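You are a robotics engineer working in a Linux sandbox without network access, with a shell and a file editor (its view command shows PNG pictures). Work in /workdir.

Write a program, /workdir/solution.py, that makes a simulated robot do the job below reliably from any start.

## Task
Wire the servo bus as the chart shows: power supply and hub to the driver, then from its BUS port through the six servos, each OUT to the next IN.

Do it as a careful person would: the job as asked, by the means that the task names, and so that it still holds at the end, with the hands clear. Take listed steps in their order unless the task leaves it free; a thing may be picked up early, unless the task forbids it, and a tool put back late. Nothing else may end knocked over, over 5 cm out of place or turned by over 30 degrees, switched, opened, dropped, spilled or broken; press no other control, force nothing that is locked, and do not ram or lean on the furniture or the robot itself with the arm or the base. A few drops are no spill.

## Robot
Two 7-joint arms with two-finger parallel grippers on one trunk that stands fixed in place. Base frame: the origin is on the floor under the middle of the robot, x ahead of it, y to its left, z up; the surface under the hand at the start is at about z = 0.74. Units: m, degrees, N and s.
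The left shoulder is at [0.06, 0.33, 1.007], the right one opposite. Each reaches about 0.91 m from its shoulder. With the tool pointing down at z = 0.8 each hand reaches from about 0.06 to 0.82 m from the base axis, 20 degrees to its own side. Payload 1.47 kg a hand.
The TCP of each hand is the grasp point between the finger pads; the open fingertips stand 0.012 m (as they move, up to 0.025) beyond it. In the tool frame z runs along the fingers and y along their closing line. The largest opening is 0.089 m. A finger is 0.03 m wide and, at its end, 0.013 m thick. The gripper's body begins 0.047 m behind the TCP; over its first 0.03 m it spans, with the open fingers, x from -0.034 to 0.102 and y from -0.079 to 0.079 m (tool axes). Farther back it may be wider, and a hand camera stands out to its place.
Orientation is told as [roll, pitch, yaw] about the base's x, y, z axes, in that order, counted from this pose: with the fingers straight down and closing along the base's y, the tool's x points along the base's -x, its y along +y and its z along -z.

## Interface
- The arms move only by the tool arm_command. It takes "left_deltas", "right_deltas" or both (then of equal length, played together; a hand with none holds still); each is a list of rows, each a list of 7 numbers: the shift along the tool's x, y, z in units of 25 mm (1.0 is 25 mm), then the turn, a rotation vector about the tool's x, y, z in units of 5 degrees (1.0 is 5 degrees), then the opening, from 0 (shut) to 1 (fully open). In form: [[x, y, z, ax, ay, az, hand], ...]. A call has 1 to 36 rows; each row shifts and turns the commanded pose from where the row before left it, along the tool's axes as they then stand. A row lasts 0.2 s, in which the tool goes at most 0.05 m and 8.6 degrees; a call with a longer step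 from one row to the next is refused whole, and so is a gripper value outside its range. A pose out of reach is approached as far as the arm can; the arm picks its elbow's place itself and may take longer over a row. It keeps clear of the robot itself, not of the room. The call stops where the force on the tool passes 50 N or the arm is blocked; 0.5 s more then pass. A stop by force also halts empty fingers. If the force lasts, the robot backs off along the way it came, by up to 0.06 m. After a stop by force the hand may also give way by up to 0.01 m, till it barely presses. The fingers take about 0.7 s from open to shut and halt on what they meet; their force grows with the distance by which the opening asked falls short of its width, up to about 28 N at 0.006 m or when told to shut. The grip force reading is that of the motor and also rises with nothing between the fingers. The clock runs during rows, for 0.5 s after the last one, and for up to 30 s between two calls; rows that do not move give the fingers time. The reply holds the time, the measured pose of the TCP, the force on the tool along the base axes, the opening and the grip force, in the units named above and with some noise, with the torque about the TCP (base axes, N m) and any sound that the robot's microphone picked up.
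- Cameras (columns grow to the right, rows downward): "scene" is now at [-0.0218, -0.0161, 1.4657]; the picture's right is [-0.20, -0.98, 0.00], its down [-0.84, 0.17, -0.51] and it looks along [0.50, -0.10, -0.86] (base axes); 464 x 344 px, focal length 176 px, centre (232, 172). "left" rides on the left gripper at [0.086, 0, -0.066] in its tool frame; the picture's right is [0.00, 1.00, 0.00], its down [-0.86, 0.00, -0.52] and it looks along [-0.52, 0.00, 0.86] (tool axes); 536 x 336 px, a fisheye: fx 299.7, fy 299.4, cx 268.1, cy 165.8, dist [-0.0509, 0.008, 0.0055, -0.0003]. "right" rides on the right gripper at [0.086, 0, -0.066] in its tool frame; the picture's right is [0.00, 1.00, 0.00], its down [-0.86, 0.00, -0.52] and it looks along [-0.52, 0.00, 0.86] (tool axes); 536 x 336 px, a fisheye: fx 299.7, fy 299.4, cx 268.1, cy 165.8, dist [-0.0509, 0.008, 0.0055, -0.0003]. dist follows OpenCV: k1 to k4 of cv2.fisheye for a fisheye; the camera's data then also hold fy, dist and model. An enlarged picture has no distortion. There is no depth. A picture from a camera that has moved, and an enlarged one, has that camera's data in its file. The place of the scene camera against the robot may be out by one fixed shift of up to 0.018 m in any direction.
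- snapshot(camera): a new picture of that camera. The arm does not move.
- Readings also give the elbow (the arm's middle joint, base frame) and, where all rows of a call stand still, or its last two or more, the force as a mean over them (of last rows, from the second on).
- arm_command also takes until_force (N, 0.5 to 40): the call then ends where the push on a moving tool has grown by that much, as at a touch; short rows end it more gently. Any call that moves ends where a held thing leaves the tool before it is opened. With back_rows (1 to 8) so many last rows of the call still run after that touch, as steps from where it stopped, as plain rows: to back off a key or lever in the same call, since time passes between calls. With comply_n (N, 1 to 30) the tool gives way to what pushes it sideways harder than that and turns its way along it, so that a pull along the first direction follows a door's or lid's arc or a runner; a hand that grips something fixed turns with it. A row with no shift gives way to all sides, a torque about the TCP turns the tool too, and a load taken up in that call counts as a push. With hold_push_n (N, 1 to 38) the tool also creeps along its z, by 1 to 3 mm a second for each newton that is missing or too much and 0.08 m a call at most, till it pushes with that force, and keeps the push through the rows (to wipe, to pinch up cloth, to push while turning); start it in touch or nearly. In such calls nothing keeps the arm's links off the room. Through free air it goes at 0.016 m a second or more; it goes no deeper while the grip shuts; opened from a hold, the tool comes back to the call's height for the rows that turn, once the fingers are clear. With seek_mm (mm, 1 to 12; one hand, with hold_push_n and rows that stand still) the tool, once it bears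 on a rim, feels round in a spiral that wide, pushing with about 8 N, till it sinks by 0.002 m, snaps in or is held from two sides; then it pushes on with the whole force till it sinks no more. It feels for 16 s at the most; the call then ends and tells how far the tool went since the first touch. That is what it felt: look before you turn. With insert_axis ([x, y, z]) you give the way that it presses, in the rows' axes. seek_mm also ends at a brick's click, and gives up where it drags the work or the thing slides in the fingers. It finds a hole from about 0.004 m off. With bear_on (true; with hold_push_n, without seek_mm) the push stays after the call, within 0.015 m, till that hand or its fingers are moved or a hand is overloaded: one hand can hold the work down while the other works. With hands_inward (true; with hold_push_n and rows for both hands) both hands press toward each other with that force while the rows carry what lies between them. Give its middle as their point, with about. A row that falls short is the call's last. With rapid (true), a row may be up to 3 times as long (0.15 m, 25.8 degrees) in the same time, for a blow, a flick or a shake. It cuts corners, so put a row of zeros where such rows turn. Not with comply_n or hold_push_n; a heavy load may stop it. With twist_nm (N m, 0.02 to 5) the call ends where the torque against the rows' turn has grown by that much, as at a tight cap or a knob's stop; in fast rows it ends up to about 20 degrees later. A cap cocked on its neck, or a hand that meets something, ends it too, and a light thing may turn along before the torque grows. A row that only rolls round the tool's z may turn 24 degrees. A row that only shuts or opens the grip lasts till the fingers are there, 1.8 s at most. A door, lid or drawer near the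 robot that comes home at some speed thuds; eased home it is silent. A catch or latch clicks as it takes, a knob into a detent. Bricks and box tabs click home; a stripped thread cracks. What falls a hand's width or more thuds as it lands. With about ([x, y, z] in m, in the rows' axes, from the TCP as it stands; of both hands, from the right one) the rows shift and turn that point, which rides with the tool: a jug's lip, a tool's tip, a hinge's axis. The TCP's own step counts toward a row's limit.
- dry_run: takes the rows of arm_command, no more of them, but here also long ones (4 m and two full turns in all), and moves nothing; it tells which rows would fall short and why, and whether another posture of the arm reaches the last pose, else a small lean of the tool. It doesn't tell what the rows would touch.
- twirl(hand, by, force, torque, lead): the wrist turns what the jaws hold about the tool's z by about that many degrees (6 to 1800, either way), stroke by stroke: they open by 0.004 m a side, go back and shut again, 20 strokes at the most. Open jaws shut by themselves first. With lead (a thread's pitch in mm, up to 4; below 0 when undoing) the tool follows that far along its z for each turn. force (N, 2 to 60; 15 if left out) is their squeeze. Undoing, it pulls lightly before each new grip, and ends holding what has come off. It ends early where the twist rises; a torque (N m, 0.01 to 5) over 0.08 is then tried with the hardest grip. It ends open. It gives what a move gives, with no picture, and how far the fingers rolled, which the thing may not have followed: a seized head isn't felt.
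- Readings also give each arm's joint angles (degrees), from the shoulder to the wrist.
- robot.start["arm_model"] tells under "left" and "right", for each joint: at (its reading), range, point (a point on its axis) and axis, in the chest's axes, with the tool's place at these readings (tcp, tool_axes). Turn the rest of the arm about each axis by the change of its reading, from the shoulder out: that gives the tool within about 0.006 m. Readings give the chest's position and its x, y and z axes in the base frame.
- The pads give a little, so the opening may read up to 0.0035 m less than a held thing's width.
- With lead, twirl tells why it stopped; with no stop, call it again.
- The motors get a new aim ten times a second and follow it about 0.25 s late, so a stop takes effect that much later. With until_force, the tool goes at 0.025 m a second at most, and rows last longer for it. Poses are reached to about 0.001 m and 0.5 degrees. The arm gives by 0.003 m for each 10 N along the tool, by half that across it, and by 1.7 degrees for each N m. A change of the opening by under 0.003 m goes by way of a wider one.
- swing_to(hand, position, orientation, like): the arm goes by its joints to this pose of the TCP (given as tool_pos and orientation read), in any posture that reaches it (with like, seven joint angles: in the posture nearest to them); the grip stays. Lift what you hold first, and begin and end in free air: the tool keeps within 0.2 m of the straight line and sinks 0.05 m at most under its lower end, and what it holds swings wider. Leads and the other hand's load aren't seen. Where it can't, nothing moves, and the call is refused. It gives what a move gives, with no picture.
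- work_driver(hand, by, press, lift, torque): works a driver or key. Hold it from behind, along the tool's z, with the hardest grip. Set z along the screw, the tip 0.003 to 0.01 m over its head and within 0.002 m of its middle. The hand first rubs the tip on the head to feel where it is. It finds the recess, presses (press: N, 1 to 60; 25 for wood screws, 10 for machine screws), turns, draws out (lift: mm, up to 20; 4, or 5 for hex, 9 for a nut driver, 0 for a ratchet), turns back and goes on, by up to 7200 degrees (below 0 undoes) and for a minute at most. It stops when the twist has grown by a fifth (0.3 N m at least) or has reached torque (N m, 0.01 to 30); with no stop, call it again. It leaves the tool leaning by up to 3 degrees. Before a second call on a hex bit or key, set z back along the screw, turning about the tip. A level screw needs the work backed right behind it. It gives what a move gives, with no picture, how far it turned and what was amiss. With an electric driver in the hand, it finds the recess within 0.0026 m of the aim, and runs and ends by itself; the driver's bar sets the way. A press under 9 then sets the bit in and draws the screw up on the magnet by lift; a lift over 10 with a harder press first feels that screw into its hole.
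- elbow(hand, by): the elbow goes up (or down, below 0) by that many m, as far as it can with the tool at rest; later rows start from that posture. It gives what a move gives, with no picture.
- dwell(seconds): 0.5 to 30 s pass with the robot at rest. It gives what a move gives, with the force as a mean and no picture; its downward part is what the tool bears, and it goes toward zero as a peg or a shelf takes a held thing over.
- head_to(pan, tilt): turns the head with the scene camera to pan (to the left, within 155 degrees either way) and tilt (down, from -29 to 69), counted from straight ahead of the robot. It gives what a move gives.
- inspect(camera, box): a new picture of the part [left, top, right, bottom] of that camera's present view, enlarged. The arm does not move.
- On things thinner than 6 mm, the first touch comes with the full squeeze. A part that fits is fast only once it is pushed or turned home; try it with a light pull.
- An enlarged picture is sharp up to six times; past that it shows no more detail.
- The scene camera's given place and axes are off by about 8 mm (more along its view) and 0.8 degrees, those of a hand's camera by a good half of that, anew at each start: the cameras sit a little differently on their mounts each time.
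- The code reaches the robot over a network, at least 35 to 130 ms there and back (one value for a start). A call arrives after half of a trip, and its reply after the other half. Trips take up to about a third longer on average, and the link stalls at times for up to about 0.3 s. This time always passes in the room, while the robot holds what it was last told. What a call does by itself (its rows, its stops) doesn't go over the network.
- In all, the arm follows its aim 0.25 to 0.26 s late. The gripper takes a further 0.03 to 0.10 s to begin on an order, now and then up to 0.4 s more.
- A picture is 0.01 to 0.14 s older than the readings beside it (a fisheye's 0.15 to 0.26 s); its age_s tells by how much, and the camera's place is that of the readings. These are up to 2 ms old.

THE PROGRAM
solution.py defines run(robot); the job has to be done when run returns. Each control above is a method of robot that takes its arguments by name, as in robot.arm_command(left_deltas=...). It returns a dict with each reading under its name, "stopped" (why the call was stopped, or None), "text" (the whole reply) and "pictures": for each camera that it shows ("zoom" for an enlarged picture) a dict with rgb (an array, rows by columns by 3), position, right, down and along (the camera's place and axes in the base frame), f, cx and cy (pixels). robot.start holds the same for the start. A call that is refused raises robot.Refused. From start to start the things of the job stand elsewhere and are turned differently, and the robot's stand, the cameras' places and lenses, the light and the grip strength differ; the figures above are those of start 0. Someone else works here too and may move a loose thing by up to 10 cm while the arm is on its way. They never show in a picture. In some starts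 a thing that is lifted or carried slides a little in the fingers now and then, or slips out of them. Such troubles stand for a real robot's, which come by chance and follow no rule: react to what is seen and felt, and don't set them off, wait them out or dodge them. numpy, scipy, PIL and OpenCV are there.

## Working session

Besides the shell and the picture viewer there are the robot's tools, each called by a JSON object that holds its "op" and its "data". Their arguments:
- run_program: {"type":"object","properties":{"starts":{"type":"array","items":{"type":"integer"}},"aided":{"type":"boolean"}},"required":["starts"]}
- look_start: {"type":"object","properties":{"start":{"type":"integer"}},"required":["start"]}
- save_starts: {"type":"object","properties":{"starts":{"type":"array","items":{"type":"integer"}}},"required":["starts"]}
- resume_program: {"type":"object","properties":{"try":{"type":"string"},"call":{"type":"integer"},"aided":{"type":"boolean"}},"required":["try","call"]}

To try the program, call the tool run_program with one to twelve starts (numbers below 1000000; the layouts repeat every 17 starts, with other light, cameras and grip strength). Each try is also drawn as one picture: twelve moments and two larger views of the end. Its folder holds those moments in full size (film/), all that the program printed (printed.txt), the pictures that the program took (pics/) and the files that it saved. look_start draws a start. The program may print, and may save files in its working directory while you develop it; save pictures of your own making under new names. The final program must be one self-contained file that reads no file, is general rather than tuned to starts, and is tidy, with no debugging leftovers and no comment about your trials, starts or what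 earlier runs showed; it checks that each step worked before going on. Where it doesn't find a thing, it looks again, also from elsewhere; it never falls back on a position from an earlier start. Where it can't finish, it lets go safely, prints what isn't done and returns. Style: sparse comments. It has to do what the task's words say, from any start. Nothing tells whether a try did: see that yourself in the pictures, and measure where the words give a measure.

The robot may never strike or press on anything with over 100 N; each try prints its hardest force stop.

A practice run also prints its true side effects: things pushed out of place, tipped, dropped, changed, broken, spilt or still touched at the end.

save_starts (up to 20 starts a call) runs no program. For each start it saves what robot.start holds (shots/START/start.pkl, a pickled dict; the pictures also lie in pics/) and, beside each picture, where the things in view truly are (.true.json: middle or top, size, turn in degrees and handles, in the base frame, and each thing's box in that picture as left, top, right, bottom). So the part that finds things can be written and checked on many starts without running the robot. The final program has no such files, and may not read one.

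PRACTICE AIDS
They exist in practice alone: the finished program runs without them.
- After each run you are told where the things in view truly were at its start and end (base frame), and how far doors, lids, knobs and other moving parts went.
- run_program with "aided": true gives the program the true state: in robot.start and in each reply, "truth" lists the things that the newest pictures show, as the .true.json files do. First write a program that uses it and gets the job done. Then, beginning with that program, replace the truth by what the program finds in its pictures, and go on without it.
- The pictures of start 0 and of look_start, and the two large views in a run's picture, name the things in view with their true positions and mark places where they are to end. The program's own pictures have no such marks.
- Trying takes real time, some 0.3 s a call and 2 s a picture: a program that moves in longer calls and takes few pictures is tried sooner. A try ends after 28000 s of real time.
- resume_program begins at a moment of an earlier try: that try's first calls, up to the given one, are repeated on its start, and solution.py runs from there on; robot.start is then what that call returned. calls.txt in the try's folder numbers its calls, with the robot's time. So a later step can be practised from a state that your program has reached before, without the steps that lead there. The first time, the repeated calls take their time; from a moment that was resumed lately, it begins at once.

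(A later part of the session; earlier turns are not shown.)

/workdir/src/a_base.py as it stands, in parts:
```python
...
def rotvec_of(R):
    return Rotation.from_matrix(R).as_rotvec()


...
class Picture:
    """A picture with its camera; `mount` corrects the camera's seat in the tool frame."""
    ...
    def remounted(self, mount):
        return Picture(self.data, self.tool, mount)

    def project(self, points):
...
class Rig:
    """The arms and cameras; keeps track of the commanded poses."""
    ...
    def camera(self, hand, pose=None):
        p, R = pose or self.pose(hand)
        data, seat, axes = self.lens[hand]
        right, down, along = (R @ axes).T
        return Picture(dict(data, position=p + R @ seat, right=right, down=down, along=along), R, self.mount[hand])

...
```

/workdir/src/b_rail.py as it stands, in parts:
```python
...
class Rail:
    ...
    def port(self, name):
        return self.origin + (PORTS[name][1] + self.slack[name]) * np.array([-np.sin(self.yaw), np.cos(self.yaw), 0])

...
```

```bash
cd /workdir && cat src/a_base.py src/b_rail.py src/z_survey.py src/dev.py
```

```text
"""Wires the servo bus: finds the rail, calibrates both hand cameras on its ports, then plugs the leads in one by one."""
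import itertools

import cv2
import numpy as np
from scipy.optimize import least_squares
from scipy.spatial.transform import Rotation

HANDS = ("left", "right")
SIDE = {"left": 1.0, "right": -1.0}
DOWN = np.diag([-1.0, 1.0, -1.0])
UP = np.array([0.0, 0.0, 1.0])
AHEAD = np.array([1.0, 0.0, 0.0])
FULL_OPEN = 0.089
FINGER_REACH = 0.025
TABLE_GUESS = 0.74
PORT_HEIGHT = 0.0342

# Name, kind and offset along the rail from the driver's USB port.
PORTS = {"supply OUT": ("power", 0.185), "hub USB": ("usb", 0.105), "driver DC": ("power", 0.040),
         "driver USB": ("usb", 0.0), "driver BUS": ("servo", -0.040)}
for _k in range(6):
    PORTS[f"servo {_k + 1} IN"] = ("servo", -0.106 - 0.089 * _k)
    PORTS[f"servo {_k + 1} OUT"] = ("servo", -0.134 - 0.089 * _k)
LINKS = [("supply OUT", "driver DC"), ("hub USB", "driver USB"), ("driver BUS", "servo 1 IN")]
LINKS += [(f"servo {k} OUT", f"servo {k + 1} IN") for k in range(1, 6)]
RIMS = {"power": (0.0072, 0.0072), "usb": (0.0140, 0.0063), "servo": (0.0115, 0.0062)}


class Trouble(Exception):
    pass


def turn(rotvec):
    return Rotation.from_rotvec(rotvec).as_matrix()


def euler(roll, pitch, yaw):
    return Rotation.from_euler("xyz", [roll, pitch, yaw], degrees=True).as_matrix()


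def tool_axes(roll=0.0, pitch=0.0, yaw=0.0):
    return euler(roll, pitch, yaw) @ DOWN


def rotvec_of(R):
    return Rotation.from_matrix(R).as_rotvec()


def angle_of(R):
    return float(np.degrees(np.linalg.norm(rotvec_of(R))))


def unit(v):
    return v / (np.linalg.norm(v, axis=-1, keepdims=True) + 1e-12)


def wrap(deg):
    return (deg + 180.0) % 360.0 - 180.0


class Picture:
    """A picture with its camera; `mount` corrects the camera's seat in the tool frame."""

    def __init__(self, data, tool=None, mount=None):
        self.data, self.tool, self.rgb = data, tool, data.get("rgb")
        self.f = data["f"]
        self.position = np.array(data["position"], float)
        self.axes = np.array([data["right"], data["down"], data["along"]], float).T
        if mount is not None:
            self.position = self.position + tool @ mount[:3]
            self.axes = turn(tool @ mount[3:]) @ self.axes

    def remounted(self, mount):
        return Picture(self.data, self.tool, mount)

    def project(self, points):
        d = self.data
        x, y, z = np.moveaxis((np.asarray(points) - self.position) @ self.axes, -1, 0)
        if d.get("model") != "fisheye":
            z = np.maximum(z, 1e-4)
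            return np.stack([d["cx"] + self.f * x / z, d["cy"] + self.f * y / z], -1)
        r = np.hypot(x, y) + 1e-12
        t = np.arctan2(r, z)
        t = t * np.polyval([*d["dist"][::-1], 1.0], np.minimum(t, 1.3) ** 2) / r
        return np.stack([d["cx"] + self.f * t * x, d["cy"] + d["fy"] * t * y], -1)

    def rays(self, pixels):
        d, pixels = self.data, np.asarray(pixels, float)
        x, y = (pixels[..., 0] - d["cx"]) / self.f, (pixels[..., 1] - d["cy"]) / d.get("fy", self.f)
        if d.get("model") == "fisheye":
            t = r = np.hypot(x, y) + 1e-12
            for _ in range(5):
                t = r / np.polyval([*d["dist"][::-1], 1.0], t ** 2)
            x, y = x * np.tan(t) / r, y * np.tan(t) / r
        return unit(np.stack([x, y, np.ones_like(x)], -1) @ self.axes.T)

    def at_height(self, pixels, z):
        rays = self.rays(pixels)
        return self.position + rays * ((z - self.position[2]) / np.minimum(rays[..., 2:], -1e-3))

    def inside(self, pixels, margin=0):
        rows, cols = self.rgb.shape[:2]
        u, v = pixels[..., 0], pixels[..., 1]
        return (u >= margin) & (u <= cols - 1 - margin) & (v >= margin) & (v <= rows - 1 - margin)

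    def sample(self, points, image=None):
        uv = self.project(points).astype(np.float32)
        image = self.rgb if image is None else image
        return cv2.remap(image, uv[..., 0], uv[..., 1], cv2.INTER_LINEAR, borderMode=cv2.BORDER_REPLICATE), self.inside(uv)


class Rig:
    """The arms and cameras; keeps track of the commanded poses."""

    def __init__(self, robot):
        self.robot, self.state = robot, robot.start
        self.aim = {h: self.pose(h) for h in HANDS}
        self.width = {h: min(self.state[h + "_opening"], FULL_OPEN) for h in HANDS}
        self.mount = {h: np.zeros(6) for h in HANDS}
        self.lens = {}
        for h in HANDS:
            data = {k: v for k, v in robot.start["pictures"][h].items() if k != "rgb"}
            view, (p, R) = Picture(data), self.pose(h)
            self.lens[h] = (data, R.T @ (view.position - p), R.T @ view.axes)

    def pose(self, hand):
        return np.array(self.state[hand + "_tool_pos"]), tool_axes(*self.state[hand + "_orientation"])

    def force(self, hand):
        return np.array(self.state.get(hand + "_mean force", self.state[hand + "_ft_force"]))

    def opening(self, hand):
        return self.state[hand + "_opening"]

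    def heard(self, sound):
        return any(line.startswith("heard") and sound in line for line in self.state["text"].split("\n"))

    def rows(self, hand, stops, step):
        rows, (p, R) = [], self.aim[hand]
        grip = float(np.clip(self.width[hand] / FULL_OPEN, 0, 1))
        for goal, axes in stops:
            spin = rotvec_of(R.T @ axes)
            n = int(max(1, np.ceil(np.linalg.norm(goal - p) / step - 1e-6), np.ceil(np.degrees(np.linalg.norm(spin)) / 8)))
            for _ in range(n):
                rows.append([float(x) for x in (*(R.T @ (goal - p) / n / 0.025), *(np.degrees(spin) / n / 5), grip)])
                R = R @ turn(spin / n)
            p, R = goal, axes
        return rows

    def follow(self, paths, step=0.04, settle=2, **options):
        """Moves hands through lists of poses. Returns whether they got there."""
        paths = {h: [(np.array(p, float), R) for p, R in stops] for h, stops in paths.items()}
        plans = {h: self.rows(h, stops, step) for h, stops in paths.items()}
        count = max(map(len, plans.values())) + settle
        for rows in plans.values():
            rows += [[0.0] * 6 + [rows[-1][6]]] * (count - len(rows))
        for k in range(0, count, 36):
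            self.state = self.robot.arm_command(**{h + "_deltas": r[k:k + 36] for h, r in plans.items()}, **options)
            if self.state["stopped"]:
                break
        arrived = not self.state["stopped"]
        for h, stops in paths.items():
            (p, R), (goal, axes) = self.pose(h), stops[-1]
            note(h, "at", p, self.state[h + "_orientation"], "off", (p - goal) * 1000, "F", self.force(h), "open", self.opening(h), self.state["stopped"] or "", *[l for l in self.state["text"].split("\n") if l.startswith("heard")])  #dbg
            if self.state["stopped"] or np.linalg.norm(p - goal) > 0.008 or angle_of(R.T @ axes) > 3:
                self.aim[h], arrived = (p, R), False
            elif np.linalg.norm(self.force(h)) > 2.5:
                self.aim[h] = (goal, axes)
            else:
                self.aim[h] = (goal + 0.3 * (p - goal), axes @ turn(0.3 * rotvec_of(axes.T @ R)))
        return arrived

    def move(self, hand, p, R=None, **options):
        return self.follow({hand: [(p, self.aim[hand][1] if R is None else R)]}, **options)

    def shift(self, hand, by, **options):
        return self.move(hand, self.aim[hand][0] + by, **options)

    def grip(self, hand, width):
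        self.width[hand] = width
        self.state = self.robot.arm_command(**{hand + "_deltas": [[0.0] * 6 + [float(width / FULL_OPEN)]] * 2})
        note(hand, "grip", width * 1000, "->", self.opening(hand) * 1000, self.state[hand + "_grasp_force"], "F", self.force(hand))  #dbg

    def camera(self, hand, pose=None):
        p, R = pose or self.pose(hand)
        data, seat, axes = self.lens[hand]
        right, down, along = (R @ axes).T
        return Picture(dict(data, position=p + R @ seat, right=right, down=down, along=along), R, self.mount[hand])

    def picture(self, data, camera):
        return Picture(data, self.pose(camera)[1], self.mount[camera]) if camera in HANDS else Picture(data)

    def snapshot(self, camera):
        return self.picture(self.robot.snapshot(camera=camera)["pictures"][camera], camera)

    def zoom(self, hand, point, half):
        """An enlarged picture of `half` pixels round a point."""
        rows, cols = self.robot.start["pictures"][hand]["rgb"].shape[:2]
        u, v = self.camera(hand).project(point)
        u, v = int(np.clip(u, half, cols - half)), int(np.clip(v, half, rows - half))
        reply = self.robot.inspect(camera=hand, box=[u - half, v - half, u + half, v + half])
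        return self.picture(reply["pictures"]["zoom"], hand)


def log_colours(rgb):
    return np.log(rgb.astype(np.float32) + 3.0)


def find_driver(picture):
    """The rough place of the driver's USB port, from the driver's teal case."""
    r, g, b = np.moveaxis(log_colours(cv2.GaussianBlur(picture.rgb, (0, 0), 0.6)), -1, 0)
    teal = (g - r > 0.25) & (b - g < 0.25) & (b - g > -0.3) & (g > 3.8)
    teal = cv2.morphologyEx(teal.astype(np.uint8), cv2.MORPH_CLOSE, np.ones((3, 3), np.uint8))
    count, labels, stats, _ = cv2.connectedComponentsWithStats(teal)
    for k in 1 + np.argsort(-stats[1:, cv2.CC_STAT_AREA])[:3]:
        points = picture.at_height(np.argwhere(labels == k)[:, ::-1], TABLE_GUESS + 0.055)
        low, high = np.percentile(points, [2, 98], axis=0)
        middle = (low + high) / 2
        if 0.09 < high[1] - low[1] < 0.17 and 0.03 < high[0] - low[0] < 0.13 and 0.2 < middle[0] < 1.0:
            return np.array([middle[0] - 0.024, middle[1], TABLE_GUESS + PORT_HEIGHT])
    return None


def rim_template(kind, res):
    w, h = RIMS[kind]
    nz, ny = int((h / 2 + 0.0012) / res), int((w / 2 + 0.0012) / res)
    z, y = np.mgrid[-nz:nz + 1, -ny:ny + 1] * res
    d = np.hypot(y, z) - w / 2 if kind == "power" else np.maximum(abs(y) - w / 2, abs(z) - h / 2)
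    d = d / max(0.00036, 1.5 * res)
    return ((1 - d ** 2) * np.exp(-d ** 2 / 2)).astype(np.float32)


def rim_scores(picture, kind, middle, span, res):
    """How well a port's light rim fits round `middle`, in the plane of the devices' faces."""
    template = rim_template(kind, res)
    nz, ny = (int(span / res) + s // 2 for s in template.shape)
    z, y = np.mgrid[-nz:nz + 1, -ny:ny + 1] * res
    patch, seen = picture.sample(middle - np.stack([0 * y, y, z], -1))
    scores = cv2.matchTemplate(patch.min(2).astype(np.float32), template, cv2.TM_CCOEFF_NORMED)
    unseen = cv2.matchTemplate((~seen).astype(np.float32), np.ones_like(template), cv2.TM_CCORR) > 0.5
    scores[unseen] = 0
    return scores


def peak(scores, res):
    i, j = np.unravel_index(scores[1:-1, 1:-1].argmax(), (scores.shape[0] - 2, scores.shape[1] - 2))
    s = scores[i:i + 3, j:j + 3]
    di, dj = (np.clip((a - c) / min(2 * (a - 2 * b + c), -1e-9), -1, 1) for a, b, c in (s[:, 1], s[1]))
    return -res * np.array([0, j + 1 + dj - scores.shape[1] // 2, i + 1 + di - scores.shape[0] // 2]), float(s[1, 1])


def find_rims(picture, places, span):
    """Pixels of the rims of a group of ports, sought within `span` of their expected places."""
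    shift = np.zeros(3)
    if span > 0.004:
        view = unit(np.mean(list(places.values()), 0) - picture.position)
        tries = []
        for depth in np.arange(-span, span + 1e-6, span / 6):
            total = sum(rim_scores(picture, PORTS[n][0], p + depth * view, span, 3e-4) for n, p in places.items())
            offset, score = peak(total, 3e-4)
            tries.append((score, tuple(offset + depth * view)))
        shift, span = np.array(max(tries)[1]), 0.0015
    found = {}
    for name, place in places.items():
        offset, score = peak(rim_scores(picture, PORTS[name][0], place + shift, span, 1e-4), 1e-4)
        note("rim", name, (shift + offset) * 1000, score)  #dbg
        if score > 0.45:
            found[name] = picture.project(place + shift + offset)
    return found


class Rail:
    """The row of ports, fitted together with the seats of both hand cameras."""

    def __init__(self, rig, guess):
        self.rig, self.guess, self.origin, self.yaw = rig, guess, guess.copy(), 0.0
        self.slack = dict.fromkeys(PORTS, 0.0)
        self.sightings = []

    @property
    def table(self):
        return self.origin[2] - PORT_HEIGHT

    def port(self, name):
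        return self.origin + (PORTS[name][1] + self.slack[name]) * np.array([-np.sin(self.yaw), np.cos(self.yaw), 0])

    def group(self, name):
        device = name.rsplit(" ", 1)[0]
        return [n for n in PORTS if n.rsplit(" ", 1)[0] == device]

    def observe(self, hand, picture, names, span):
        found = find_rims(picture, {n: self.port(n) for n in names}, span)
        if len(found) < min(2, len(names)):
            return False
        self.sightings += [(hand, picture, n, pixel) for n, pixel in found.items()]
        self.fit()
        return True

    def fit(self):
        names = sorted({s[2] for s in self.sightings})
        devices = sorted({n.rsplit(" ", 1)[0] for n in names} - {"driver"})

        def adopt(v):
            self.rig.mount = {"left": v[0:6] * 1e-3, "right": v[6:12] * 1e-3}
            self.origin, self.yaw = self.guess + v[12:15] * 1e-3, v[15] * 1e-3
            for device, slack in zip(devices, v[16:]):
                self.slack.update(dict.fromkeys([n for n in PORTS if n.startswith(device)], slack * 1e-3))

        def misses(v):
            adopt(v)
            out = [v / np.array([8, 5, 8, 8, 8, 8] * 2 + [20, 20, 5, 3] + [1] * len(devices))]
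            for hand, picture, name, pixel in self.sightings:
                out.append((picture.remounted(self.rig.mount[hand]).project(self.port(name)) - pixel) / picture.f * 2000)
            return np.concatenate(out)

        start = np.r_[self.rig.mount["left"], self.rig.mount["right"], self.origin - self.guess, self.yaw,
                      [self.slack[self.group(d + " ")[0]] for d in devices]] * 1e3
        result = least_squares(misses, start, loss="soft_l1", f_scale=3.0, max_nfev=40)
        adopt(result.x)
        self.misfit = float(np.sqrt(np.mean(result.fun[len(start):] ** 2)))
        note("rail", self.origin * 1000, "yaw", np.degrees(self.yaw), "mounts", result.x[:12], "slack", result.x[16:], "misfit", self.misfit)  #dbg


def run(robot):
    rig = Rig(robot)
    for h in HANDS: rig.width[h] = FULL_OPEN
    rig.follow({h: [([0.36, SIDE[h] * 0.40, 1.08], tool_axes(yaw=SIDE[h] * 15))] for h in HANDS})
    scene = rig.snapshot("scene")
    guess = find_driver(scene); note("guess", guess)
    u, v = scene.project(guess + [0.08, -0.17, 0.05]); s = scene.f / 176
    robot.inspect(camera="scene", box=[int(u - 75 * s), max(0, int(v - 70 * s)), int(u + 75 * s), int(v + 35 * s)])
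    rail = Rail(rig, guess)
    for hand in HANDS:
        s = SIDE[hand]
        if hand == "left":
            views = [("driver USB", 0, -20, 0, (-0.08, 0, 0.10), 95, 0.03)]; name = "servo 1 IN"
        else:
            name = min((n for n in PORTS if n.startswith("servo")), key=lambda n: abs(rail.port(n)[1] + 0.14))
            views = [(name, 0, -20, 0, (-0.08, 0, 0.10), 65, 0.025)]
        views += [(name, 0, -35, 25, (-0.07, 0, 0.08), 60, 0.018), (name, 0, -30, -25, (-0.07, 0, 0.08), 50, 0.012), (name, 0, -3, -20, (-0.055, 0, 0.085), 50, 0.012),
                  (name, 0, -8, 30, (-0.06, 0, 0.09), 50, 0.008), (name, 0, -20, 0, (-0.055, 0, 0.035), 60, 0.004)]
        for n, roll, pitch, yaw, q, half, span in views:
            names = rail.group(n); T = np.mean([rail.port(k) for k in names], 0); R = tool_axes(roll, pitch, s * yaw)
            rig.move(hand, T - R @ q, R)
            rail.observe(hand, rig.zoom(hand, T, half), names, span)
        for n in (("hub USB", "supply OUT") if hand == "left" else ("servo 2 IN", "servo 4 IN", "servo 5 IN", "servo 6 IN")):
            names = rail.group(n); T = np.mean([rail.port(k) for k in names], 0); R = tool_axes(0, -15, s * 10)
            rig.move(hand, T - R @ [-0.07, 0, 0.08], R)
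            rail.observe(hand, rig.zoom(hand, T, 50), names, 0.006)
        for dy in ((0.08, -0.14) if hand == "left" else (-0.50, -0.28)):
            R = tool_axes(0, 8, s * 5)
            rig.move(hand, rail.origin + [-0.125, dy, 0.22], R)
            rig.snapshot(hand)
        rig.move(hand, [0.36, s * 0.40, 1.05], tool_axes(yaw=s * 15))


import pickle as _pickle, time as _time, traceback as _tb
_T0 = [_time.time()]
_ROB = [None]
def note(*a):
    def f(x):
        if isinstance(x, (float, np.floating)): return f"{x:.4g}"
        if isinstance(x, (np.ndarray, list, tuple)): return "[" + " ".join(f(y) for y in x) + "]"
        return str(x)
    r = _ROB[0]
    print(f"#{r.n if r else 0}/p{r.np if r else 0} {_time.time() - _T0[0]:.0f}s", *[f(x) for x in a], flush=True)
class _Recorder:
    def __init__(self, robot):
        self._r, self.start, self.Refused, self.log, self.n, self.np = robot, robot.start, robot.Refused, [], 0, 0
        self.log.append(("start", {}, robot.start))
    def __getattr__(self, name):
        def call(**kw):
            try:
                r = getattr(self._r, name)(**kw)
            except self.Refused as e:
                self.log.append((name, kw, {"refused": str(e)})); note("REFUSED", name, str(e)); raise
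            self.n += 1
            s = dict(r); s["pictures"] = {}
            for c, p in r["pictures"].items():
                self.np += 1
                s["pictures"][c] = dict(p, rgb=cv2.imencode(".png", p["rgb"])[1])
            self.log.append((name, kw, s))
            return r
        return call
_run = run
def run(robot):
    rec = _Recorder(robot); _ROB[0] = rec; _T0[0] = _time.time()
    try:
        _run(rec)
    except Exception:
        print("CRASH"); print(_tb.format_exc())
    finally:
        _pickle.dump(rec.log, open("log.pkl", "wb"))
        print("\n" * 3 + "." * 3000)
```

```bash
cd /workdir && sed -i 's/print("\\n" \* 3 + "\." \* 3000)/print(" " * 3000)/' src/dev.py && tail -3 src/dev.py && cat > rp.py <<'EOF'
"""offline helpers: load logs, source"""
import pickle, cv2, numpy as np, sys
def load(run):
    log = pickle.load(open(f"/workdir/runs/{run}/log.pkl","rb"))
    for n,kw,r in log[1:]:
        for c,p in r.get("pictures",{}).items():
            p["rgb"]=cv2.imdecode(p["rgb"],cv2.IMREAD_COLOR)
    return log
def source(*parts, quiet=False):
    g={"__name__":"sol"}
    src="".join(open(f"/workdir/src/{p}.py").read() for p in parts)
    open("/workdir/tmp/_sol.py","w").write(src)
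    exec(compile(src,"/workdir/tmp/_sol.py","exec"),g)
    def f(x):
        if isinstance(x,(float,np.floating)): return f"{x:.4g}"
        if isinstance(x,(np.ndarray,list,tuple)): return "["+" ".join(f(y) for y in x)+"]"
        return str(x)
    g["note"]=(lambda *a:None) if quiet else (lambda *a:print(*[f(x) for x in a]))
    class NS:
        def __getattr__(s,k): return g[k]
        def __setattr__(s,k,v): g[k]=v
    return NS()
class Replay:
    class Refused(Exception): pass
    def __init__(s,log): s.log=log; s.start=log[0][2]; s.i=0
    def __getattr__(s,name):
        def call(**kw):
            s.i+=1; n,k,r=s.log[s.i]
            assert n==name,(s.i,n,name)
            if "refused" in r: raise s.Refused(r["refused"])
            return r
        return call
EOF
cat > t2.py <<'EOF'
from rp import *
for run in ("007_start0","007_start1","007_start4"):
    S=source("a_base","b_rail","z_survey",quiet=True)
    keep=[]
    R0=S.Rail
    class R2(R0):
        def __init__(s,*a): super().__init__(*a); keep.append(s)
    S.Rail=R2
    log=load(run)
    S.run(Replay(log))
    rail=keep[0]
    print(run, rail.origin, np.degrees(rail.yaw), {k:round(v*1000,2) for k,v in rail.slack.items() if "OUT" in k or "hub" in k}, rail.rig.mount)
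    for hand,pic,name,px in rail.sightings:
        p=pic.remounted(rail.rig.mount[hand]); d=np.linalg.norm(p.position-rail.port(name))
        print("  ",hand,name,np.round((p.project(rail.port(name))-px)/p.f*d*1000,2),"d",round(d,3),"age",pic.data.get("age_s"),"uv",np.round((px-[pic.data["cx"],pic.data["cy"]])/p.f,2))
    pickle.dump(([(h,dict(p.data,rgb=None),p.tool,n,px) for h,p,n,px in rail.sightings],rail.guess),open(f"tmp/sight_{run}.pkl","wb"))
EOF
python3 t2.py 2>&1 | head -120
```

```text
    finally:
        _pickle.dump(rec.log, open("log.pkl", "wb"))
        print(" " * 3000)
007_start0 [0.52429608 0.13532069 0.77443977] -0.1747566443964677 {'supply OUT': np.float64(-0.04), 'hub USB': np.float64(-0.04), 'servo 1 OUT': np.float64(0.08), 'servo 2 OUT': np.float64(-0.06), 'servo 3 OUT': np.float64(1.23), 'servo 4 OUT': np.float64(2.4), 'servo 5 OUT': np.float64(3.13), 'servo 6 OUT': 0.0} {'left': array([ 0.00413028, -0.00025475, -0.00499584,  0.0059139 ,  0.0022338 ,
        0.00340863]), 'right': array([-0.0077985 ,  0.00491445,  0.00987422,  0.00946844,  0.00053752,
        0.00732998])}
   left driver DC [-0.06 -0.17] d 0.232 age 0.214 uv [0.12 0.23]
   left driver USB [ 0.05 -0.07] d 0.231 age 0.214 uv [-0.06  0.23]
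   left driver BUS [0.09 0.08] d 0.237 age 0.214 uv [-0.23  0.23]
   left servo 1 IN [ 0.03 -0.52] d 0.22 age 0.22 uv [0.08 0.27]
   left servo 1 OUT [ 0.08 -0.38] d 0.208 age 0.22 uv [-0.05  0.26]
   left servo 1 IN [-1.36  0.51] d 0.216 age 0.214 uv [0.07 0.28]
   left servo 1 OUT [-1.39  0.6 ] d 0.227 age 0.214 uv [-0.05  0.29]
   left servo 1 IN [ 0.07 -0.24] d 0.21 age 0.209 uv [0.04 0.2 ]
   left servo 1 OUT [ 0.09 -0.2 ] d 0.218 age 0.209 uv [-0.08  0.23]
   left servo 1 IN [0.18 0.02] d 0.223 age 0.206 uv [0.05 0.24]
   left servo 1 OUT [0.23 0.17] d 0.212 age 0.206 uv [-0.07  0.2 ]
   left servo 1 IN [-0.02 -0.01] d 0.181 age 0.193 uv [0.1  0.42]
   left servo 1 OUT [0.   0.08] d 0.181 age 0.193 uv [-0.07  0.41]
   left hub USB [ 0.   -0.04] d 0.22 age 0.197 uv [0.   0.27]
   left supply OUT [-0.02  0.32] d 0.22 age 0.194 uv [0.01 0.27]
   right servo 3 IN [ 0.05 -0.16] d 0.221 age 0.168 uv [0.05 0.24]
   right servo 3 OUT [ 0.03 -0.13] d 0.222 age 0.168 uv [-0.08  0.24]
   right servo 3 IN [0.16 0.02] d 0.193 age 0.172 uv [0.06 0.28]
   right servo 3 OUT [0.14 0.05] d 0.205 age 0.172 uv [-0.08  0.29]
   right servo 3 IN [-0.21 -0.  ] d 0.209 age 0.165 uv [0.06 0.3 ]
   right servo 3 OUT [-0.22 -0.01] d 0.197 age 0.165 uv [-0.07  0.28]
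   right servo 3 IN [-0.03  0.04] d 0.198 age 0.165 uv [0.06 0.25]
   right servo 3 OUT [-0.1  -0.01] d 0.191 age 0.165 uv [-0.07  0.21]
   right servo 3 IN [0.09 0.06] d 0.197 age 0.185 uv [0.06 0.2 ]
   right servo 3 OUT [0.03 0.07] d 0.208 age 0.185 uv [-0.06  0.24]
   right servo 3 IN [ 0.01 -0.04] d 0.163 age 0.162 uv [0.08 0.46]
   right servo 3 OUT [ 0.02 -0.03] d 0.163 age 0.162 uv [-0.11  0.46]
   right servo 2 IN [0.03 0.35] d 0.201 age 0.163 uv [0.06 0.29]
   right servo 2 OUT [0.   0.29] d 0.205 age 0.163 uv [-0.08  0.3 ]
   right servo 4 IN [ 0.03 -0.03] d 0.199 age 0.19 uv [0.07 0.28]
   right servo 4 OUT [-0.05 -0.04] d 0.204 age 0.19 uv [-0.07  0.3 ]
   right servo 5 IN [-0.01 -0.13] d 0.2 age 0.163 uv [0.08 0.3 ]
   right servo 5 OUT [-0.03 -0.15] d 0.205 age 0.163 uv [-0.07  0.31]
007_start1 [0.72348954 0.08533036 0.77291192] 0.007777739593794554 {'supply OUT': np.float64(-0.73), 'hub USB': np.float64(-0.31), 'servo 1 OUT': np.float64(-0.15), 'servo 2 OUT': np.float64(0.99), 'servo 3 OUT': 0.0, 'servo 4 OUT': np.float64(3.31), 'servo 5 OUT': np.float64(4.21), 'servo 6 OUT': 0.0} {'left': array([ 0.00107054, -0.00222919,  0.00084918, -0.00435587,  0.00118851,
       -0.00370356]), 'right': array([ 0.00301866,  0.00347547,  0.00538677, -0.00501676, -0.00787925,
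        0.00637921])}
   left driver DC [-0.03 -0.02] d 0.235 age 0.228 uv [0.18 0.24]
   left driver USB [ 0.05 -0.11] d 0.231 age 0.228 uv [0.   0.24]
   left driver BUS [ 0.04 -0.19] d 0.235 age 0.228 uv [-0.18  0.24]
   left servo 1 IN [ 0.55 -0.49] d 0.219 age 0.227 uv [0.06 0.29]
   left servo 1 OUT [ 0.52 -0.53] d 0.207 age 0.227 uv [-0.06  0.28]
   left servo 1 IN [0.06 0.45] d 0.211 age 0.229 uv [0.06 0.27]
   left servo 1 OUT [-0.04  0.4 ] d 0.223 age 0.229 uv [-0.06  0.28]
   left servo 1 IN [-0.24 -0.04] d 0.207 age 0.236 uv [0.05 0.2 ]
   left servo 1 OUT [-0.22 -0.11] d 0.214 age 0.236 uv [-0.08  0.24]
   left servo 1 IN [-0.2   0.14] d 0.216 age 0.235 uv [0.04 0.25]
   left servo 1 OUT [-0.1   0.16] d 0.205 age 0.235 uv [-0.08  0.21]
   left servo 1 IN [0.02 0.  ] d 0.175 age 0.225 uv [0.1  0.43]
   left servo 1 OUT [-0.01 -0.04] d 0.174 age 0.225 uv [-0.08  0.43]
   left hub USB [-0.01  0.14] d 0.217 age 0.234 uv [0.   0.29]
   left supply OUT [0.   0.08] d 0.216 age 0.222 uv [0.   0.28]
   right servo 2 IN [-0.02  0.04] d 0.234 age 0.21 uv [0.05 0.27]
   right servo 2 OUT [0.02 0.11] d 0.235 age 0.21 uv [-0.08  0.27]
   right servo 2 IN [-0.2  -0.17] d 0.207 age 0.22 uv [0.05 0.3 ]
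   right servo 2 OUT [-0.21 -0.16] d 0.219 age 0.22 uv [-0.08  0.31]
   right servo 2 IN [-0.3   0.04] d 0.219 age 0.202 uv [0.06 0.31]
   right servo 2 OUT [-0.26  0.17] d 0.208 age 0.202 uv [-0.07  0.3 ]
   right servo 2 IN [ 0.1 -0.2] d 0.211 age 0.209 uv [0.06 0.25]
   right servo 2 OUT [ 0.14 -0.16] d 0.204 age 0.209 uv [-0.08  0.22]
   right servo 2 IN [0.21 0.03] d 0.207 age 0.234 uv [0.04 0.21]
   right servo 2 OUT [ 0.23 -0.03] d 0.219 age 0.234 uv [-0.07  0.25]
   right servo 2 IN [-0.05 -0.03] d 0.174 age 0.227 uv [0.06 0.46]
   right servo 2 OUT [0.03 0.07] d 0.174 age 0.227 uv [-0.12  0.47]
   right servo 2 IN [0.13 0.1 ] d 0.212 age 0.232 uv [0.05 0.3 ]
   right servo 2 OUT [0.13 0.13] d 0.217 age 0.232 uv [-0.08  0.31]
   right servo 4 IN [-0.05 -0.02] d 0.211 age 0.215 uv [0.07 0.3 ]
   right servo 4 OUT [0.03 0.06] d 0.215 age 0.215 uv [-0.07  0.31]
   right servo 5 IN [-0.05 -0.04] d 0.211 age 0.224 uv [0.07 0.3 ]
   right servo 5 OUT [0.03 0.04] d 0.215 age 0.224 uv [-0.06  0.31]
007_start4 [0.72296356 0.23628691 0.77574464] 0.16144631438871923 {'supply OUT': np.float64(-0.42), 'hub USB': np.float64(0.57), 'servo 1 OUT': np.float64(-0.19), 'servo 2 OUT': np.float64(-1.06), 'servo 3 OUT': 0.0, 'servo 4 OUT': np.float64(1.05), 'servo 5 OUT': np.float64(2.18), 'servo 6 OUT': 0.0} {'left': array([ 0.00367995,  0.00063433,  0.00015392, -0.00665816,  0.00356358,
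        0.01311496]), 'right': array([-0.00220027, -0.00836515, -0.01160307, -0.00200729,  0.00254018,
        0.00055782])}
   left driver DC [-0.26 -0.47] d 0.231 age 0.23 uv [0.21 0.24]
   left driver USB [ 0.   -0.23] d 0.226 age 0.23 uv [0.02 0.24]
   left driver BUS [ 0.29 -0.01] d 0.229 age 0.23 uv [-0.16  0.25]
   left servo 1 IN [-0.77 -0.23] d 0.209 age 0.241 uv [-0.14  0.25]
   left servo 1 OUT [-0.53 -0.12] d 0.208 age 0.241 uv [-0.28  0.25]
   left servo 1 IN [-0.3 -0. ] d 0.214 age 0.236 uv [0.07 0.3 ]
   left servo 1 OUT [-0.06  0.15] d 0.226 age 0.236 uv [-0.05  0.31]
   left servo 1 IN [ 0.12 -0.09] d 0.207 age 0.238 uv [0.05 0.22]
   left servo 1 OUT [0.34 0.07] d 0.214 age 0.238 uv [-0.07  0.26]
   left servo 1 IN [1.49 0.91] d 0.211 age 0.247 uv [0.07 0.23]
   left servo 1 OUT [1.64 1.13] d 0.207 age 0.247 uv [-0.07  0.21]
   left servo 1 IN [-0.14 -0.11] d 0.179 age 0.232 uv [0.1 0.4]
   left servo 1 OUT [0.05 0.04] d 0.179 age 0.232 uv [-0.07  0.41]
   left hub USB [-0.02  0.17] d 0.218 age 0.247 uv [0.02 0.28]
   left supply OUT [ 0.01 -0.04] d 0.218 age 0.239 uv [0.01 0.27]
   right servo 4 IN [0.43 0.01] d 0.246 age 0.242 uv [0.11 0.21]
   right servo 4 OUT [0.54 0.1 ] d 0.245 age 0.242 uv [-0.01  0.21]
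   right servo 4 IN [0.13 0.23] d 0.216 age 0.243 uv [0.12 0.22]
   right servo 4 OUT [0.23 0.2 ] d 0.227 age 0.243 uv [-0.    0.23]
   right servo 4 IN [-1.4   0.09] d 0.23 age 0.223 uv [0.1  0.23]
   right servo 4 OUT [-1.2   0.21] d 0.218 age 0.223 uv [-0.01  0.22]
   right servo 4 IN [ 0.36 -0.27] d 0.222 age 0.239 uv [0.1  0.19]
   right servo 4 OUT [ 0.42 -0.17] d 0.215 age 0.239 uv [-0.02  0.15]
   right servo 4 IN [-0.11  0.01] d 0.216 age 0.242 uv [0.09 0.16]
   right servo 4 OUT [-0.1   0.03] d 0.226 age 0.242 uv [-0.02  0.2 ]
   right servo 4 IN [-0.02 -0.02] d 0.179 age 0.216 uv [0.13 0.38]
   right servo 4 OUT [0.15 0.09] d 0.178 age 0.216 uv [-0.04  0.38]
   right servo 2 IN [-0.01 -0.19] d 0.22 age 0.244 uv [0.09 0.25]
   right servo 2 OUT [-0.   -0.15] d 0.223 age 0.244 uv [-0.04  0.26]
   right servo 4 IN [-1.   -0.34] d 0.218 age 0.23 uv [0.11 0.24]
   right servo 4 OUT [-0.8  -0.29] d 0.221 age 0.23 uv [-0.03  0.25]
   right servo 5 IN [-0.06  0.13] d 0.221 age 0.236 uv [0.11 0.23]
   right servo 5 OUT [0.06 0.18] d 0.224 age 0.236 uv [-0.02  0.24]
```

```bash
cd /workdir && cat > t3.py <<'EOF'
from rp import *
S=source("a_base","b_rail",quiet=True)
for run in ("007_start0","007_start4"):
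    log=load(run)
    rob=Replay(log); rig=S.Rig(rob)
    for i,(n,kw,r) in enumerate(log[1:],1):
        if n=="arm_command": rig.state=r; last=r
        elif kw.get("camera") in S.HANDS:
            h=kw["camera"]; d=list(r["pictures"].values())[0]
            c=rig.camera(h); p=S.Picture(d)
            print(i,h,"dpos",np.round((p.position-c.position)*1000,2),"drot",np.round(np.degrees(S.rotvec_of(p.axes@c.axes.T)),2),"t",last["time"],r.get("time"),"j",last[h+"_joint angles"])
print(log[5][2]["text"]); print(log[4][2]["text"])
EOF
python3 t3.py
```

```text
5 left dpos [ 0.01  0.04 -0.17] drot [-0.02 -0.01  0.04] t 5.5 None j [58.5, -7.3, -33.3, 152.9, -39.9, 19.3, -119.0]
7 left dpos [ 0.28 -0.02 -0.09] drot [0.02 0.02 0.05] t 8.4 None j [73.2, 23.7, -20.8, 122.1, -45.5, 37.9, -63.3]
9 left dpos [ 0.66  0.18 -0.17] drot [-0.03  0.04  0.06] t 11.4 None j [62.4, 12.8, -35.8, 138.5, -101.2, -5.3, -73.3]
11 left dpos [ 0.    0.42 -0.2 ] drot [-0.01 -0.    0.07] t 15.1 None j [-26.5, 28.4, 66.6, 120.2, -35.6, 50.4, -139.7]
13 left dpos [-0.12 -0.16 -0.13] drot [0.01 0.02 0.03] t 17.9 None j [-2.5, 26.9, 50.4, 113.2, -36.3, 52.3, -82.2]
15 left dpos [ 0.26  0.44 -0.59] drot [-0.05 -0.01 -0.01] t 20.3 None j [-2.8, 25.4, 43.4, 127.8, -64.1, 32.1, -89.2]
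17 left dpos [-0.11  0.06  0.09] drot [0.02 0.03 0.03] t 22.9 None j [-23.8, -10.1, 42.5, 155.6, -1.9, 18.5, -149.4]
19 left dpos [-0.03 -0.16 -0.36] drot [ 0.03 -0.03  0.08] t 24.7 None j [-22.1, -11.7, 29.0, 158.4, 3.7, 17.8, -166.1]
21 left dpos [-0.17  0.1  -0.33] drot [ 0.04 -0.02  0.07] t 27.2 None j [-16.8, -18.9, 29.6, 127.1, 11.7, 77.6, -167.5]
23 left dpos [-0.08 -0.08  0.17] drot [-0.04  0.01  0.07] t 29.6 None j [-3.1, 6.9, 47.5, 105.5, 1.1, 75.0, -130.8]
26 right dpos [0.15 0.17 0.38] drot [ 0.01  0.01 -0.08] t 35.8 None j [76.4, -14.3, -52.7, 154.0, -52.2, 24.3, -110.9]
28 right dpos [-0.12 -0.11  0.16] drot [-0.01 -0.01 -0.04] t 38.2 None j [77.6, 8.8, -40.1, 144.8, -67.2, 27.5, -55.6]
30 right dpos [-0.27  0.13  0.27] drot [ 0.01  0.02 -0.01] t 41.8 None j [85.3, 39.6, -86.9, 155.2, -73.0, -48.4, -112.0]
32 right dpos [-0.02 -0.03  0.05] drot [ 0.01  0.03 -0.01] t 44.1 None j [70.2, 55.6, -81.0, 107.6, -119.1, -70.8, -50.5]
34 right dpos [ 0.13 -0.29  0.07] drot [ 0.03  0.02 -0.01] t 47.0 None j [80.6, 68.3, -89.9, 104.8, -112.2, -76.7, 7.0]
36 right dpos [-0.12  0.15  0.23] drot [ 0.01 -0.02 -0.09] t 49.6 None j [87.3, 59.1, -83.7, 130.7, -95.6, -51.1, -45.4]
38 right dpos [-0.07 -0.02  0.06] drot [ 0.01  0.01 -0.08] t 51.8 None j [93.6, 67.6, -88.2, 109.0, -109.9, -66.4, -3.7]
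40 right dpos [ 0.2   0.11 -0.14] drot [ 0.03 -0.02 -0.  ] t 54.4 None j [84.0, 55.3, -93.0, 132.9, -108.6, -57.1, -38.9]
42 right dpos [-0.37 -0.02  0.16] drot [ 0.01 -0.02 -0.09] t 56.9 None j [71.4, 48.5, -92.9, 137.5, -108.5, -53.3, -56.5]
44 right dpos [-0.2   0.01  0.26] drot [ 0.02 -0.01  0.01] t 59.3 None j [52.8, 43.6, -88.8, 135.6, -109.1, -52.1, -71.4]
46 right dpos [ 0.14 -0.24 -0.02] drot [ 0.02 -0.01 -0.08] t 61.6 None j [55.7, 44.1, -95.7, 106.4, -141.2, -87.7, -44.4]
48 right dpos [ 0.37 -0.2  -0.22] drot [-0.01 -0.01 -0.09] t 64.0 None j [77.4, 41.9, -83.8, 94.9, -138.5, -90.0, -6.2]
5 left dpos [0.23 0.2  0.27] drot [ 0.01  0.01 -0.03] t 5.9 None j [-105.7, -46.2, 110.8, 116.8, 65.5, 39.4, 149.1]
7 left dpos [0.23 0.05 0.18] drot [0.03 0.02 0.04] t 8.3 None j [-89.2, -80.6, 97.4, 111.0, 85.2, 50.6, 175.5]
9 left dpos [ 0.28 -0.27  0.21] drot [ 0.08 -0.03  0.01] t 10.9 None j [-95.8, -71.4, 99.7, 117.8, 106.0, 58.4, 112.9]
11 left dpos [-0.31 -0.39 -0.06] drot [ 0.   -0.06 -0.01] t 12.9 None j [-116.1, -71.6, 96.6, 81.1, 72.7, 84.0, 144.3]
13 left dpos [-0.03 -0.27 -0.  ] drot [-0.04  0.   -0.06] t 14.8 None j [-111.7, -81.2, 86.9, 80.8, 81.7, 88.6, 175.4]
15 left dpos [ 0.33 -0.04  0.07] drot [ 0.04  0.06 -0.01] t 16.7 None j [-99.5, -89.2, 91.1, 99.6, 96.5, 70.1, 159.8]
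17 left dpos [-0.01 -0.13  0.1 ] drot [ 0.05  0.07 -0.05] t 19.3 None j [-112.5, -83.1, 86.6, 110.3, 90.6, 78.3, 146.2]
19 left dpos [ 0.29  0.17 -0.2 ] drot [ 0.03  0.04 -0.04] t 21.4 None j [-121.9, -81.5, 87.1, 109.5, 91.1, 78.7, 137.4]
21 left dpos [-0.23 -0.24  0.1 ] drot [ 0.05 -0.03 -0.06] t 23.6 None j [-127.9, -66.3, 77.6, 80.2, 63.8, 112.2, 149.8]
23 left dpos [-0.21 -0.17 -0.1 ] drot [ 0.05  0.02 -0.01] t 26.1 None j [-121.4, -78.7, 63.0, 65.4, 90.0, 127.1, 175.3]
26 right dpos [-0.36 -0.06 -0.26] drot [ 0.01  0.   -0.09] t 32.3 None j [32.7, 20.4, -14.3, 120.0, -5.2, 21.5, -155.3]
28 right dpos [ 0.12  0.34 -0.29] drot [ 0.07  0.02 -0.02] t 34.8 None j [64.0, 37.9, -41.2, 114.6, -19.4, 16.5, -103.6]
30 right dpos [-0.01  0.22 -0.41] drot [-0.01  0.06 -0.06] t 37.7 None j [-18.5, 27.9, 26.7, 125.1, -34.3, 1.5, -168.6]
32 right dpos [-0.17  0.   -0.14] drot [ 0.01  0.02 -0.11] t 39.8 None j [-14.6, 40.6, 38.9, 87.1, -28.3, 59.3, -168.9]
34 right dpos [ 0.01  0.44 -0.3 ] drot [ 0.03 -0.06 -0.03] t 42.7 None j [1.4, 38.8, 27.0, 86.1, -27.9, 56.4, -112.4]
36 right dpos [ 0.19  0.35 -0.24] drot [-0.02  0.02 -0.01] t 45.1 None j [-6.1, 37.1, 25.0, 105.9, -45.4, 26.5, -129.2]
38 right dpos [-0.21  0.35 -0.16] drot [ 0.01  0.05 -0.01] t 47.7 None j [16.9, 46.6, 27.0, 78.7, -38.2, 52.8, -113.5]
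40 right dpos [-0.04  0.24  0.02] drot [ 0.04 -0.   -0.07] t 50.4 None j [-4.8, 31.2, 28.2, 105.3, -35.7, 38.1, -125.1]
42 right dpos [-0.17  0.23 -0.21] drot [ 0.05  0.05 -0.05] t 52.5 None j [-15.7, 26.5, 29.0, 112.5, -32.6, 33.4, -135.1]
44 right dpos [ 0.06  0.54 -0.38] drot [ 0.04 -0.04 -0.09] t 54.8 None j [-26.0, 25.0, 29.4, 115.5, -29.3, 30.3, -146.6]
46 right dpos [ 0.05  0.08 -0.37] drot [-0.01  0.01 -0.03] t 57.0 None j [-23.8, 24.2, 38.9, 84.7, -12.6, 84.1, -159.2]
48 right dpos [-0.15  0.38 -0.27] drot [-0.    0.05 -0.04] t 59.2 None j [4.5, 41.0, 38.9, 60.2, -19.1, 92.2, -137.5]
2.36 times; it has an f, cx and cy of its own
time: 5.9
left_tool_pos: [0.6259, 0.2308, 0.8403]
left_orientation: [-0.1, -20.0, 0.2]
left_ft_force: [0.0, -0.2, -0.3]
left_mean force: [0.73, -0.36, -0.57]
left_ft_torque: [-0.01, 0.02, -0.01]
left_opening: 0.0888
left_grasp_force: 0.0
left_joint angles: [-105.7, -46.2, 110.8, 116.8, 65.5, 39.4, 149.1]
left_elbow: [0.1667, 0.1249, 1.1973]
right_tool_pos: [0.3605, -0.3987, 1.0803]
right_orientation: [-0.1, -0.1, -14.8]
right_ft_force: [0.0, -0.1, -0.3]
right_mean force: [0.23, 0.35, -0.25]
right_ft_torque: [0.01, 0.01, 0.01]
right_opening: 0.0885
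right_grasp_force: 0.0
right_joint angles: [19.2, -36.8, -22.3, 127.9, -13.3, 86.7, -163.4]
right_elbow: [-0.0614, -0.3937, 1.2724]
left joints allow a turn about the tool's z of: [360.0, -30.0]
chest position: [-0.0001, 0.0001, 1.0071]
chest axes: [[1.0, 0.0, 0.0], [0.0, 1.0, 0.0], [0.0, 0.0, 1.0]]
head pan, tilt: [1.3, 50.3]
```

```bash
cd /workdir && sed -i 's/-0.106 - 0.089 \* _k/-0.106 - 0.088 * _k/; s/-0.134 - 0.089 \* _k/-0.134 - 0.088 * _k/' src/a_base.py && cat mont.py && cat > t4.py <<'EOF'
from rp import *
from mont import mont
S=source("a_base","b_rail",quiet=True)
ims=[]
for run in ("007_start0","007_start1","007_start4"):
    log=load(run)
    for i,(n,kw,r) in enumerate(log[1:],1):
        if n=="arm_command": print(i,r["left_elbow"],r["right_elbow"]) if run.endswith("0") else None
        if n=="snapshot" and kw["camera"] in S.HANDS:
            ims.append(r["pictures"][kw["camera"]]["rgb"][::-1,::-1,::-1].copy())
rows=[np.hstack(ims[4*k:4*k+4]) for k in range(3)]
cv2.imwrite("tmp/m.png",np.vstack(rows))
EOF
python3 t4.py
```

```text
import sys, cv2, numpy as np
def mont(files, out, cols=2, scale=1.0, rot=False):
    ims=[cv2.imread(f) if isinstance(f,str) else f for f in files]
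    if rot: ims=[i[::-1,::-1].copy() for i in ims]
    ims=[cv2.resize(i,None,fx=scale,fy=scale,interpolation=cv2.INTER_CUBIC) for i in ims]
    h=max(i.shape[0] for i in ims); w=max(i.shape[1] for i in ims)
    rows=(len(ims)+cols-1)//cols
    M=np.zeros((rows*h,cols*w,3),np.uint8)
    for k,i in enumerate(ims):
        M[k//cols*h:k//cols*h+i.shape[0],k%cols*w:k%cols*w+i.shape[1]]=i
    cv2.imwrite(out,M)
if __name__=='__main__':
    mont(sys.argv[5:],sys.argv[1],int(sys.argv[2]),float(sys.argv[3]),int(sys.argv[4]))
1 [-0.0454, 0.4828, 1.2378] [-0.0284, -0.5208, 1.2153]
4 [0.0877, 0.3386, 1.3033] [-0.0309, -0.5207, 1.2178]
6 [0.1279, 0.1803, 1.256] [-0.0309, -0.5207, 1.2178]
8 [0.1368, 0.2488, 1.2839] [-0.0309, -0.5207, 1.2178]
10 [0.2243, 0.3556, 1.2526] [-0.0309, -0.5207, 1.2178]
12 [0.2249, 0.2974, 1.2533] [-0.0309, -0.5207, 1.2178]
14 [0.2235, 0.3005, 1.2578] [-0.0309, -0.5207, 1.2178]
16 [0.062, 0.2917, 1.3017] [-0.0309, -0.5207, 1.2178]
18 [0.0565, 0.2988, 1.3045] [-0.0309, -0.5207, 1.2178]
20 [0.0204, 0.2919, 1.2975] [-0.0309, -0.5207, 1.2178]
22 [0.1333, 0.2951, 1.2957] [-0.0309, -0.5207, 1.2178]
24 [-0.0619, 0.3289, 1.2797] [-0.0309, -0.5207, 1.2178]
25 [-0.0619, 0.3289, 1.2797] [0.094, -0.3797, 1.2992]
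27 [-0.0619, 0.3289, 1.2797] [0.1101, -0.2561, 1.2888]
29 [-0.0619, 0.3289, 1.2797] [0.1293, -0.1458, 1.2319]
31 [-0.0619, 0.3289, 1.2797] [0.1924, -0.117, 1.1664]
33 [-0.0619, 0.3289, 1.2797] [0.1537, -0.0696, 1.1132]
35 [-0.0619, 0.3289, 1.2797] [0.1237, -0.0761, 1.1526]
37 [-0.0619, 0.3289, 1.2797] [0.0943, -0.0565, 1.1173]
39 [-0.0619, 0.3289, 1.2797] [0.1402, -0.0952, 1.1771]
41 [-0.0619, 0.3289, 1.2797] [0.1786, -0.1434, 1.2035]
43 [-0.0619, 0.3289, 1.2797] [0.2249, -0.2, 1.2168]
45 [-0.0619, 0.3289, 1.2797] [0.2158, -0.1917, 1.2196]
47 [-0.0619, 0.3289, 1.2797] [0.1548, -0.1489, 1.2197]
49 [-0.0619, 0.3289, 1.2797] [0.1303, -0.2528, 1.2859]
```

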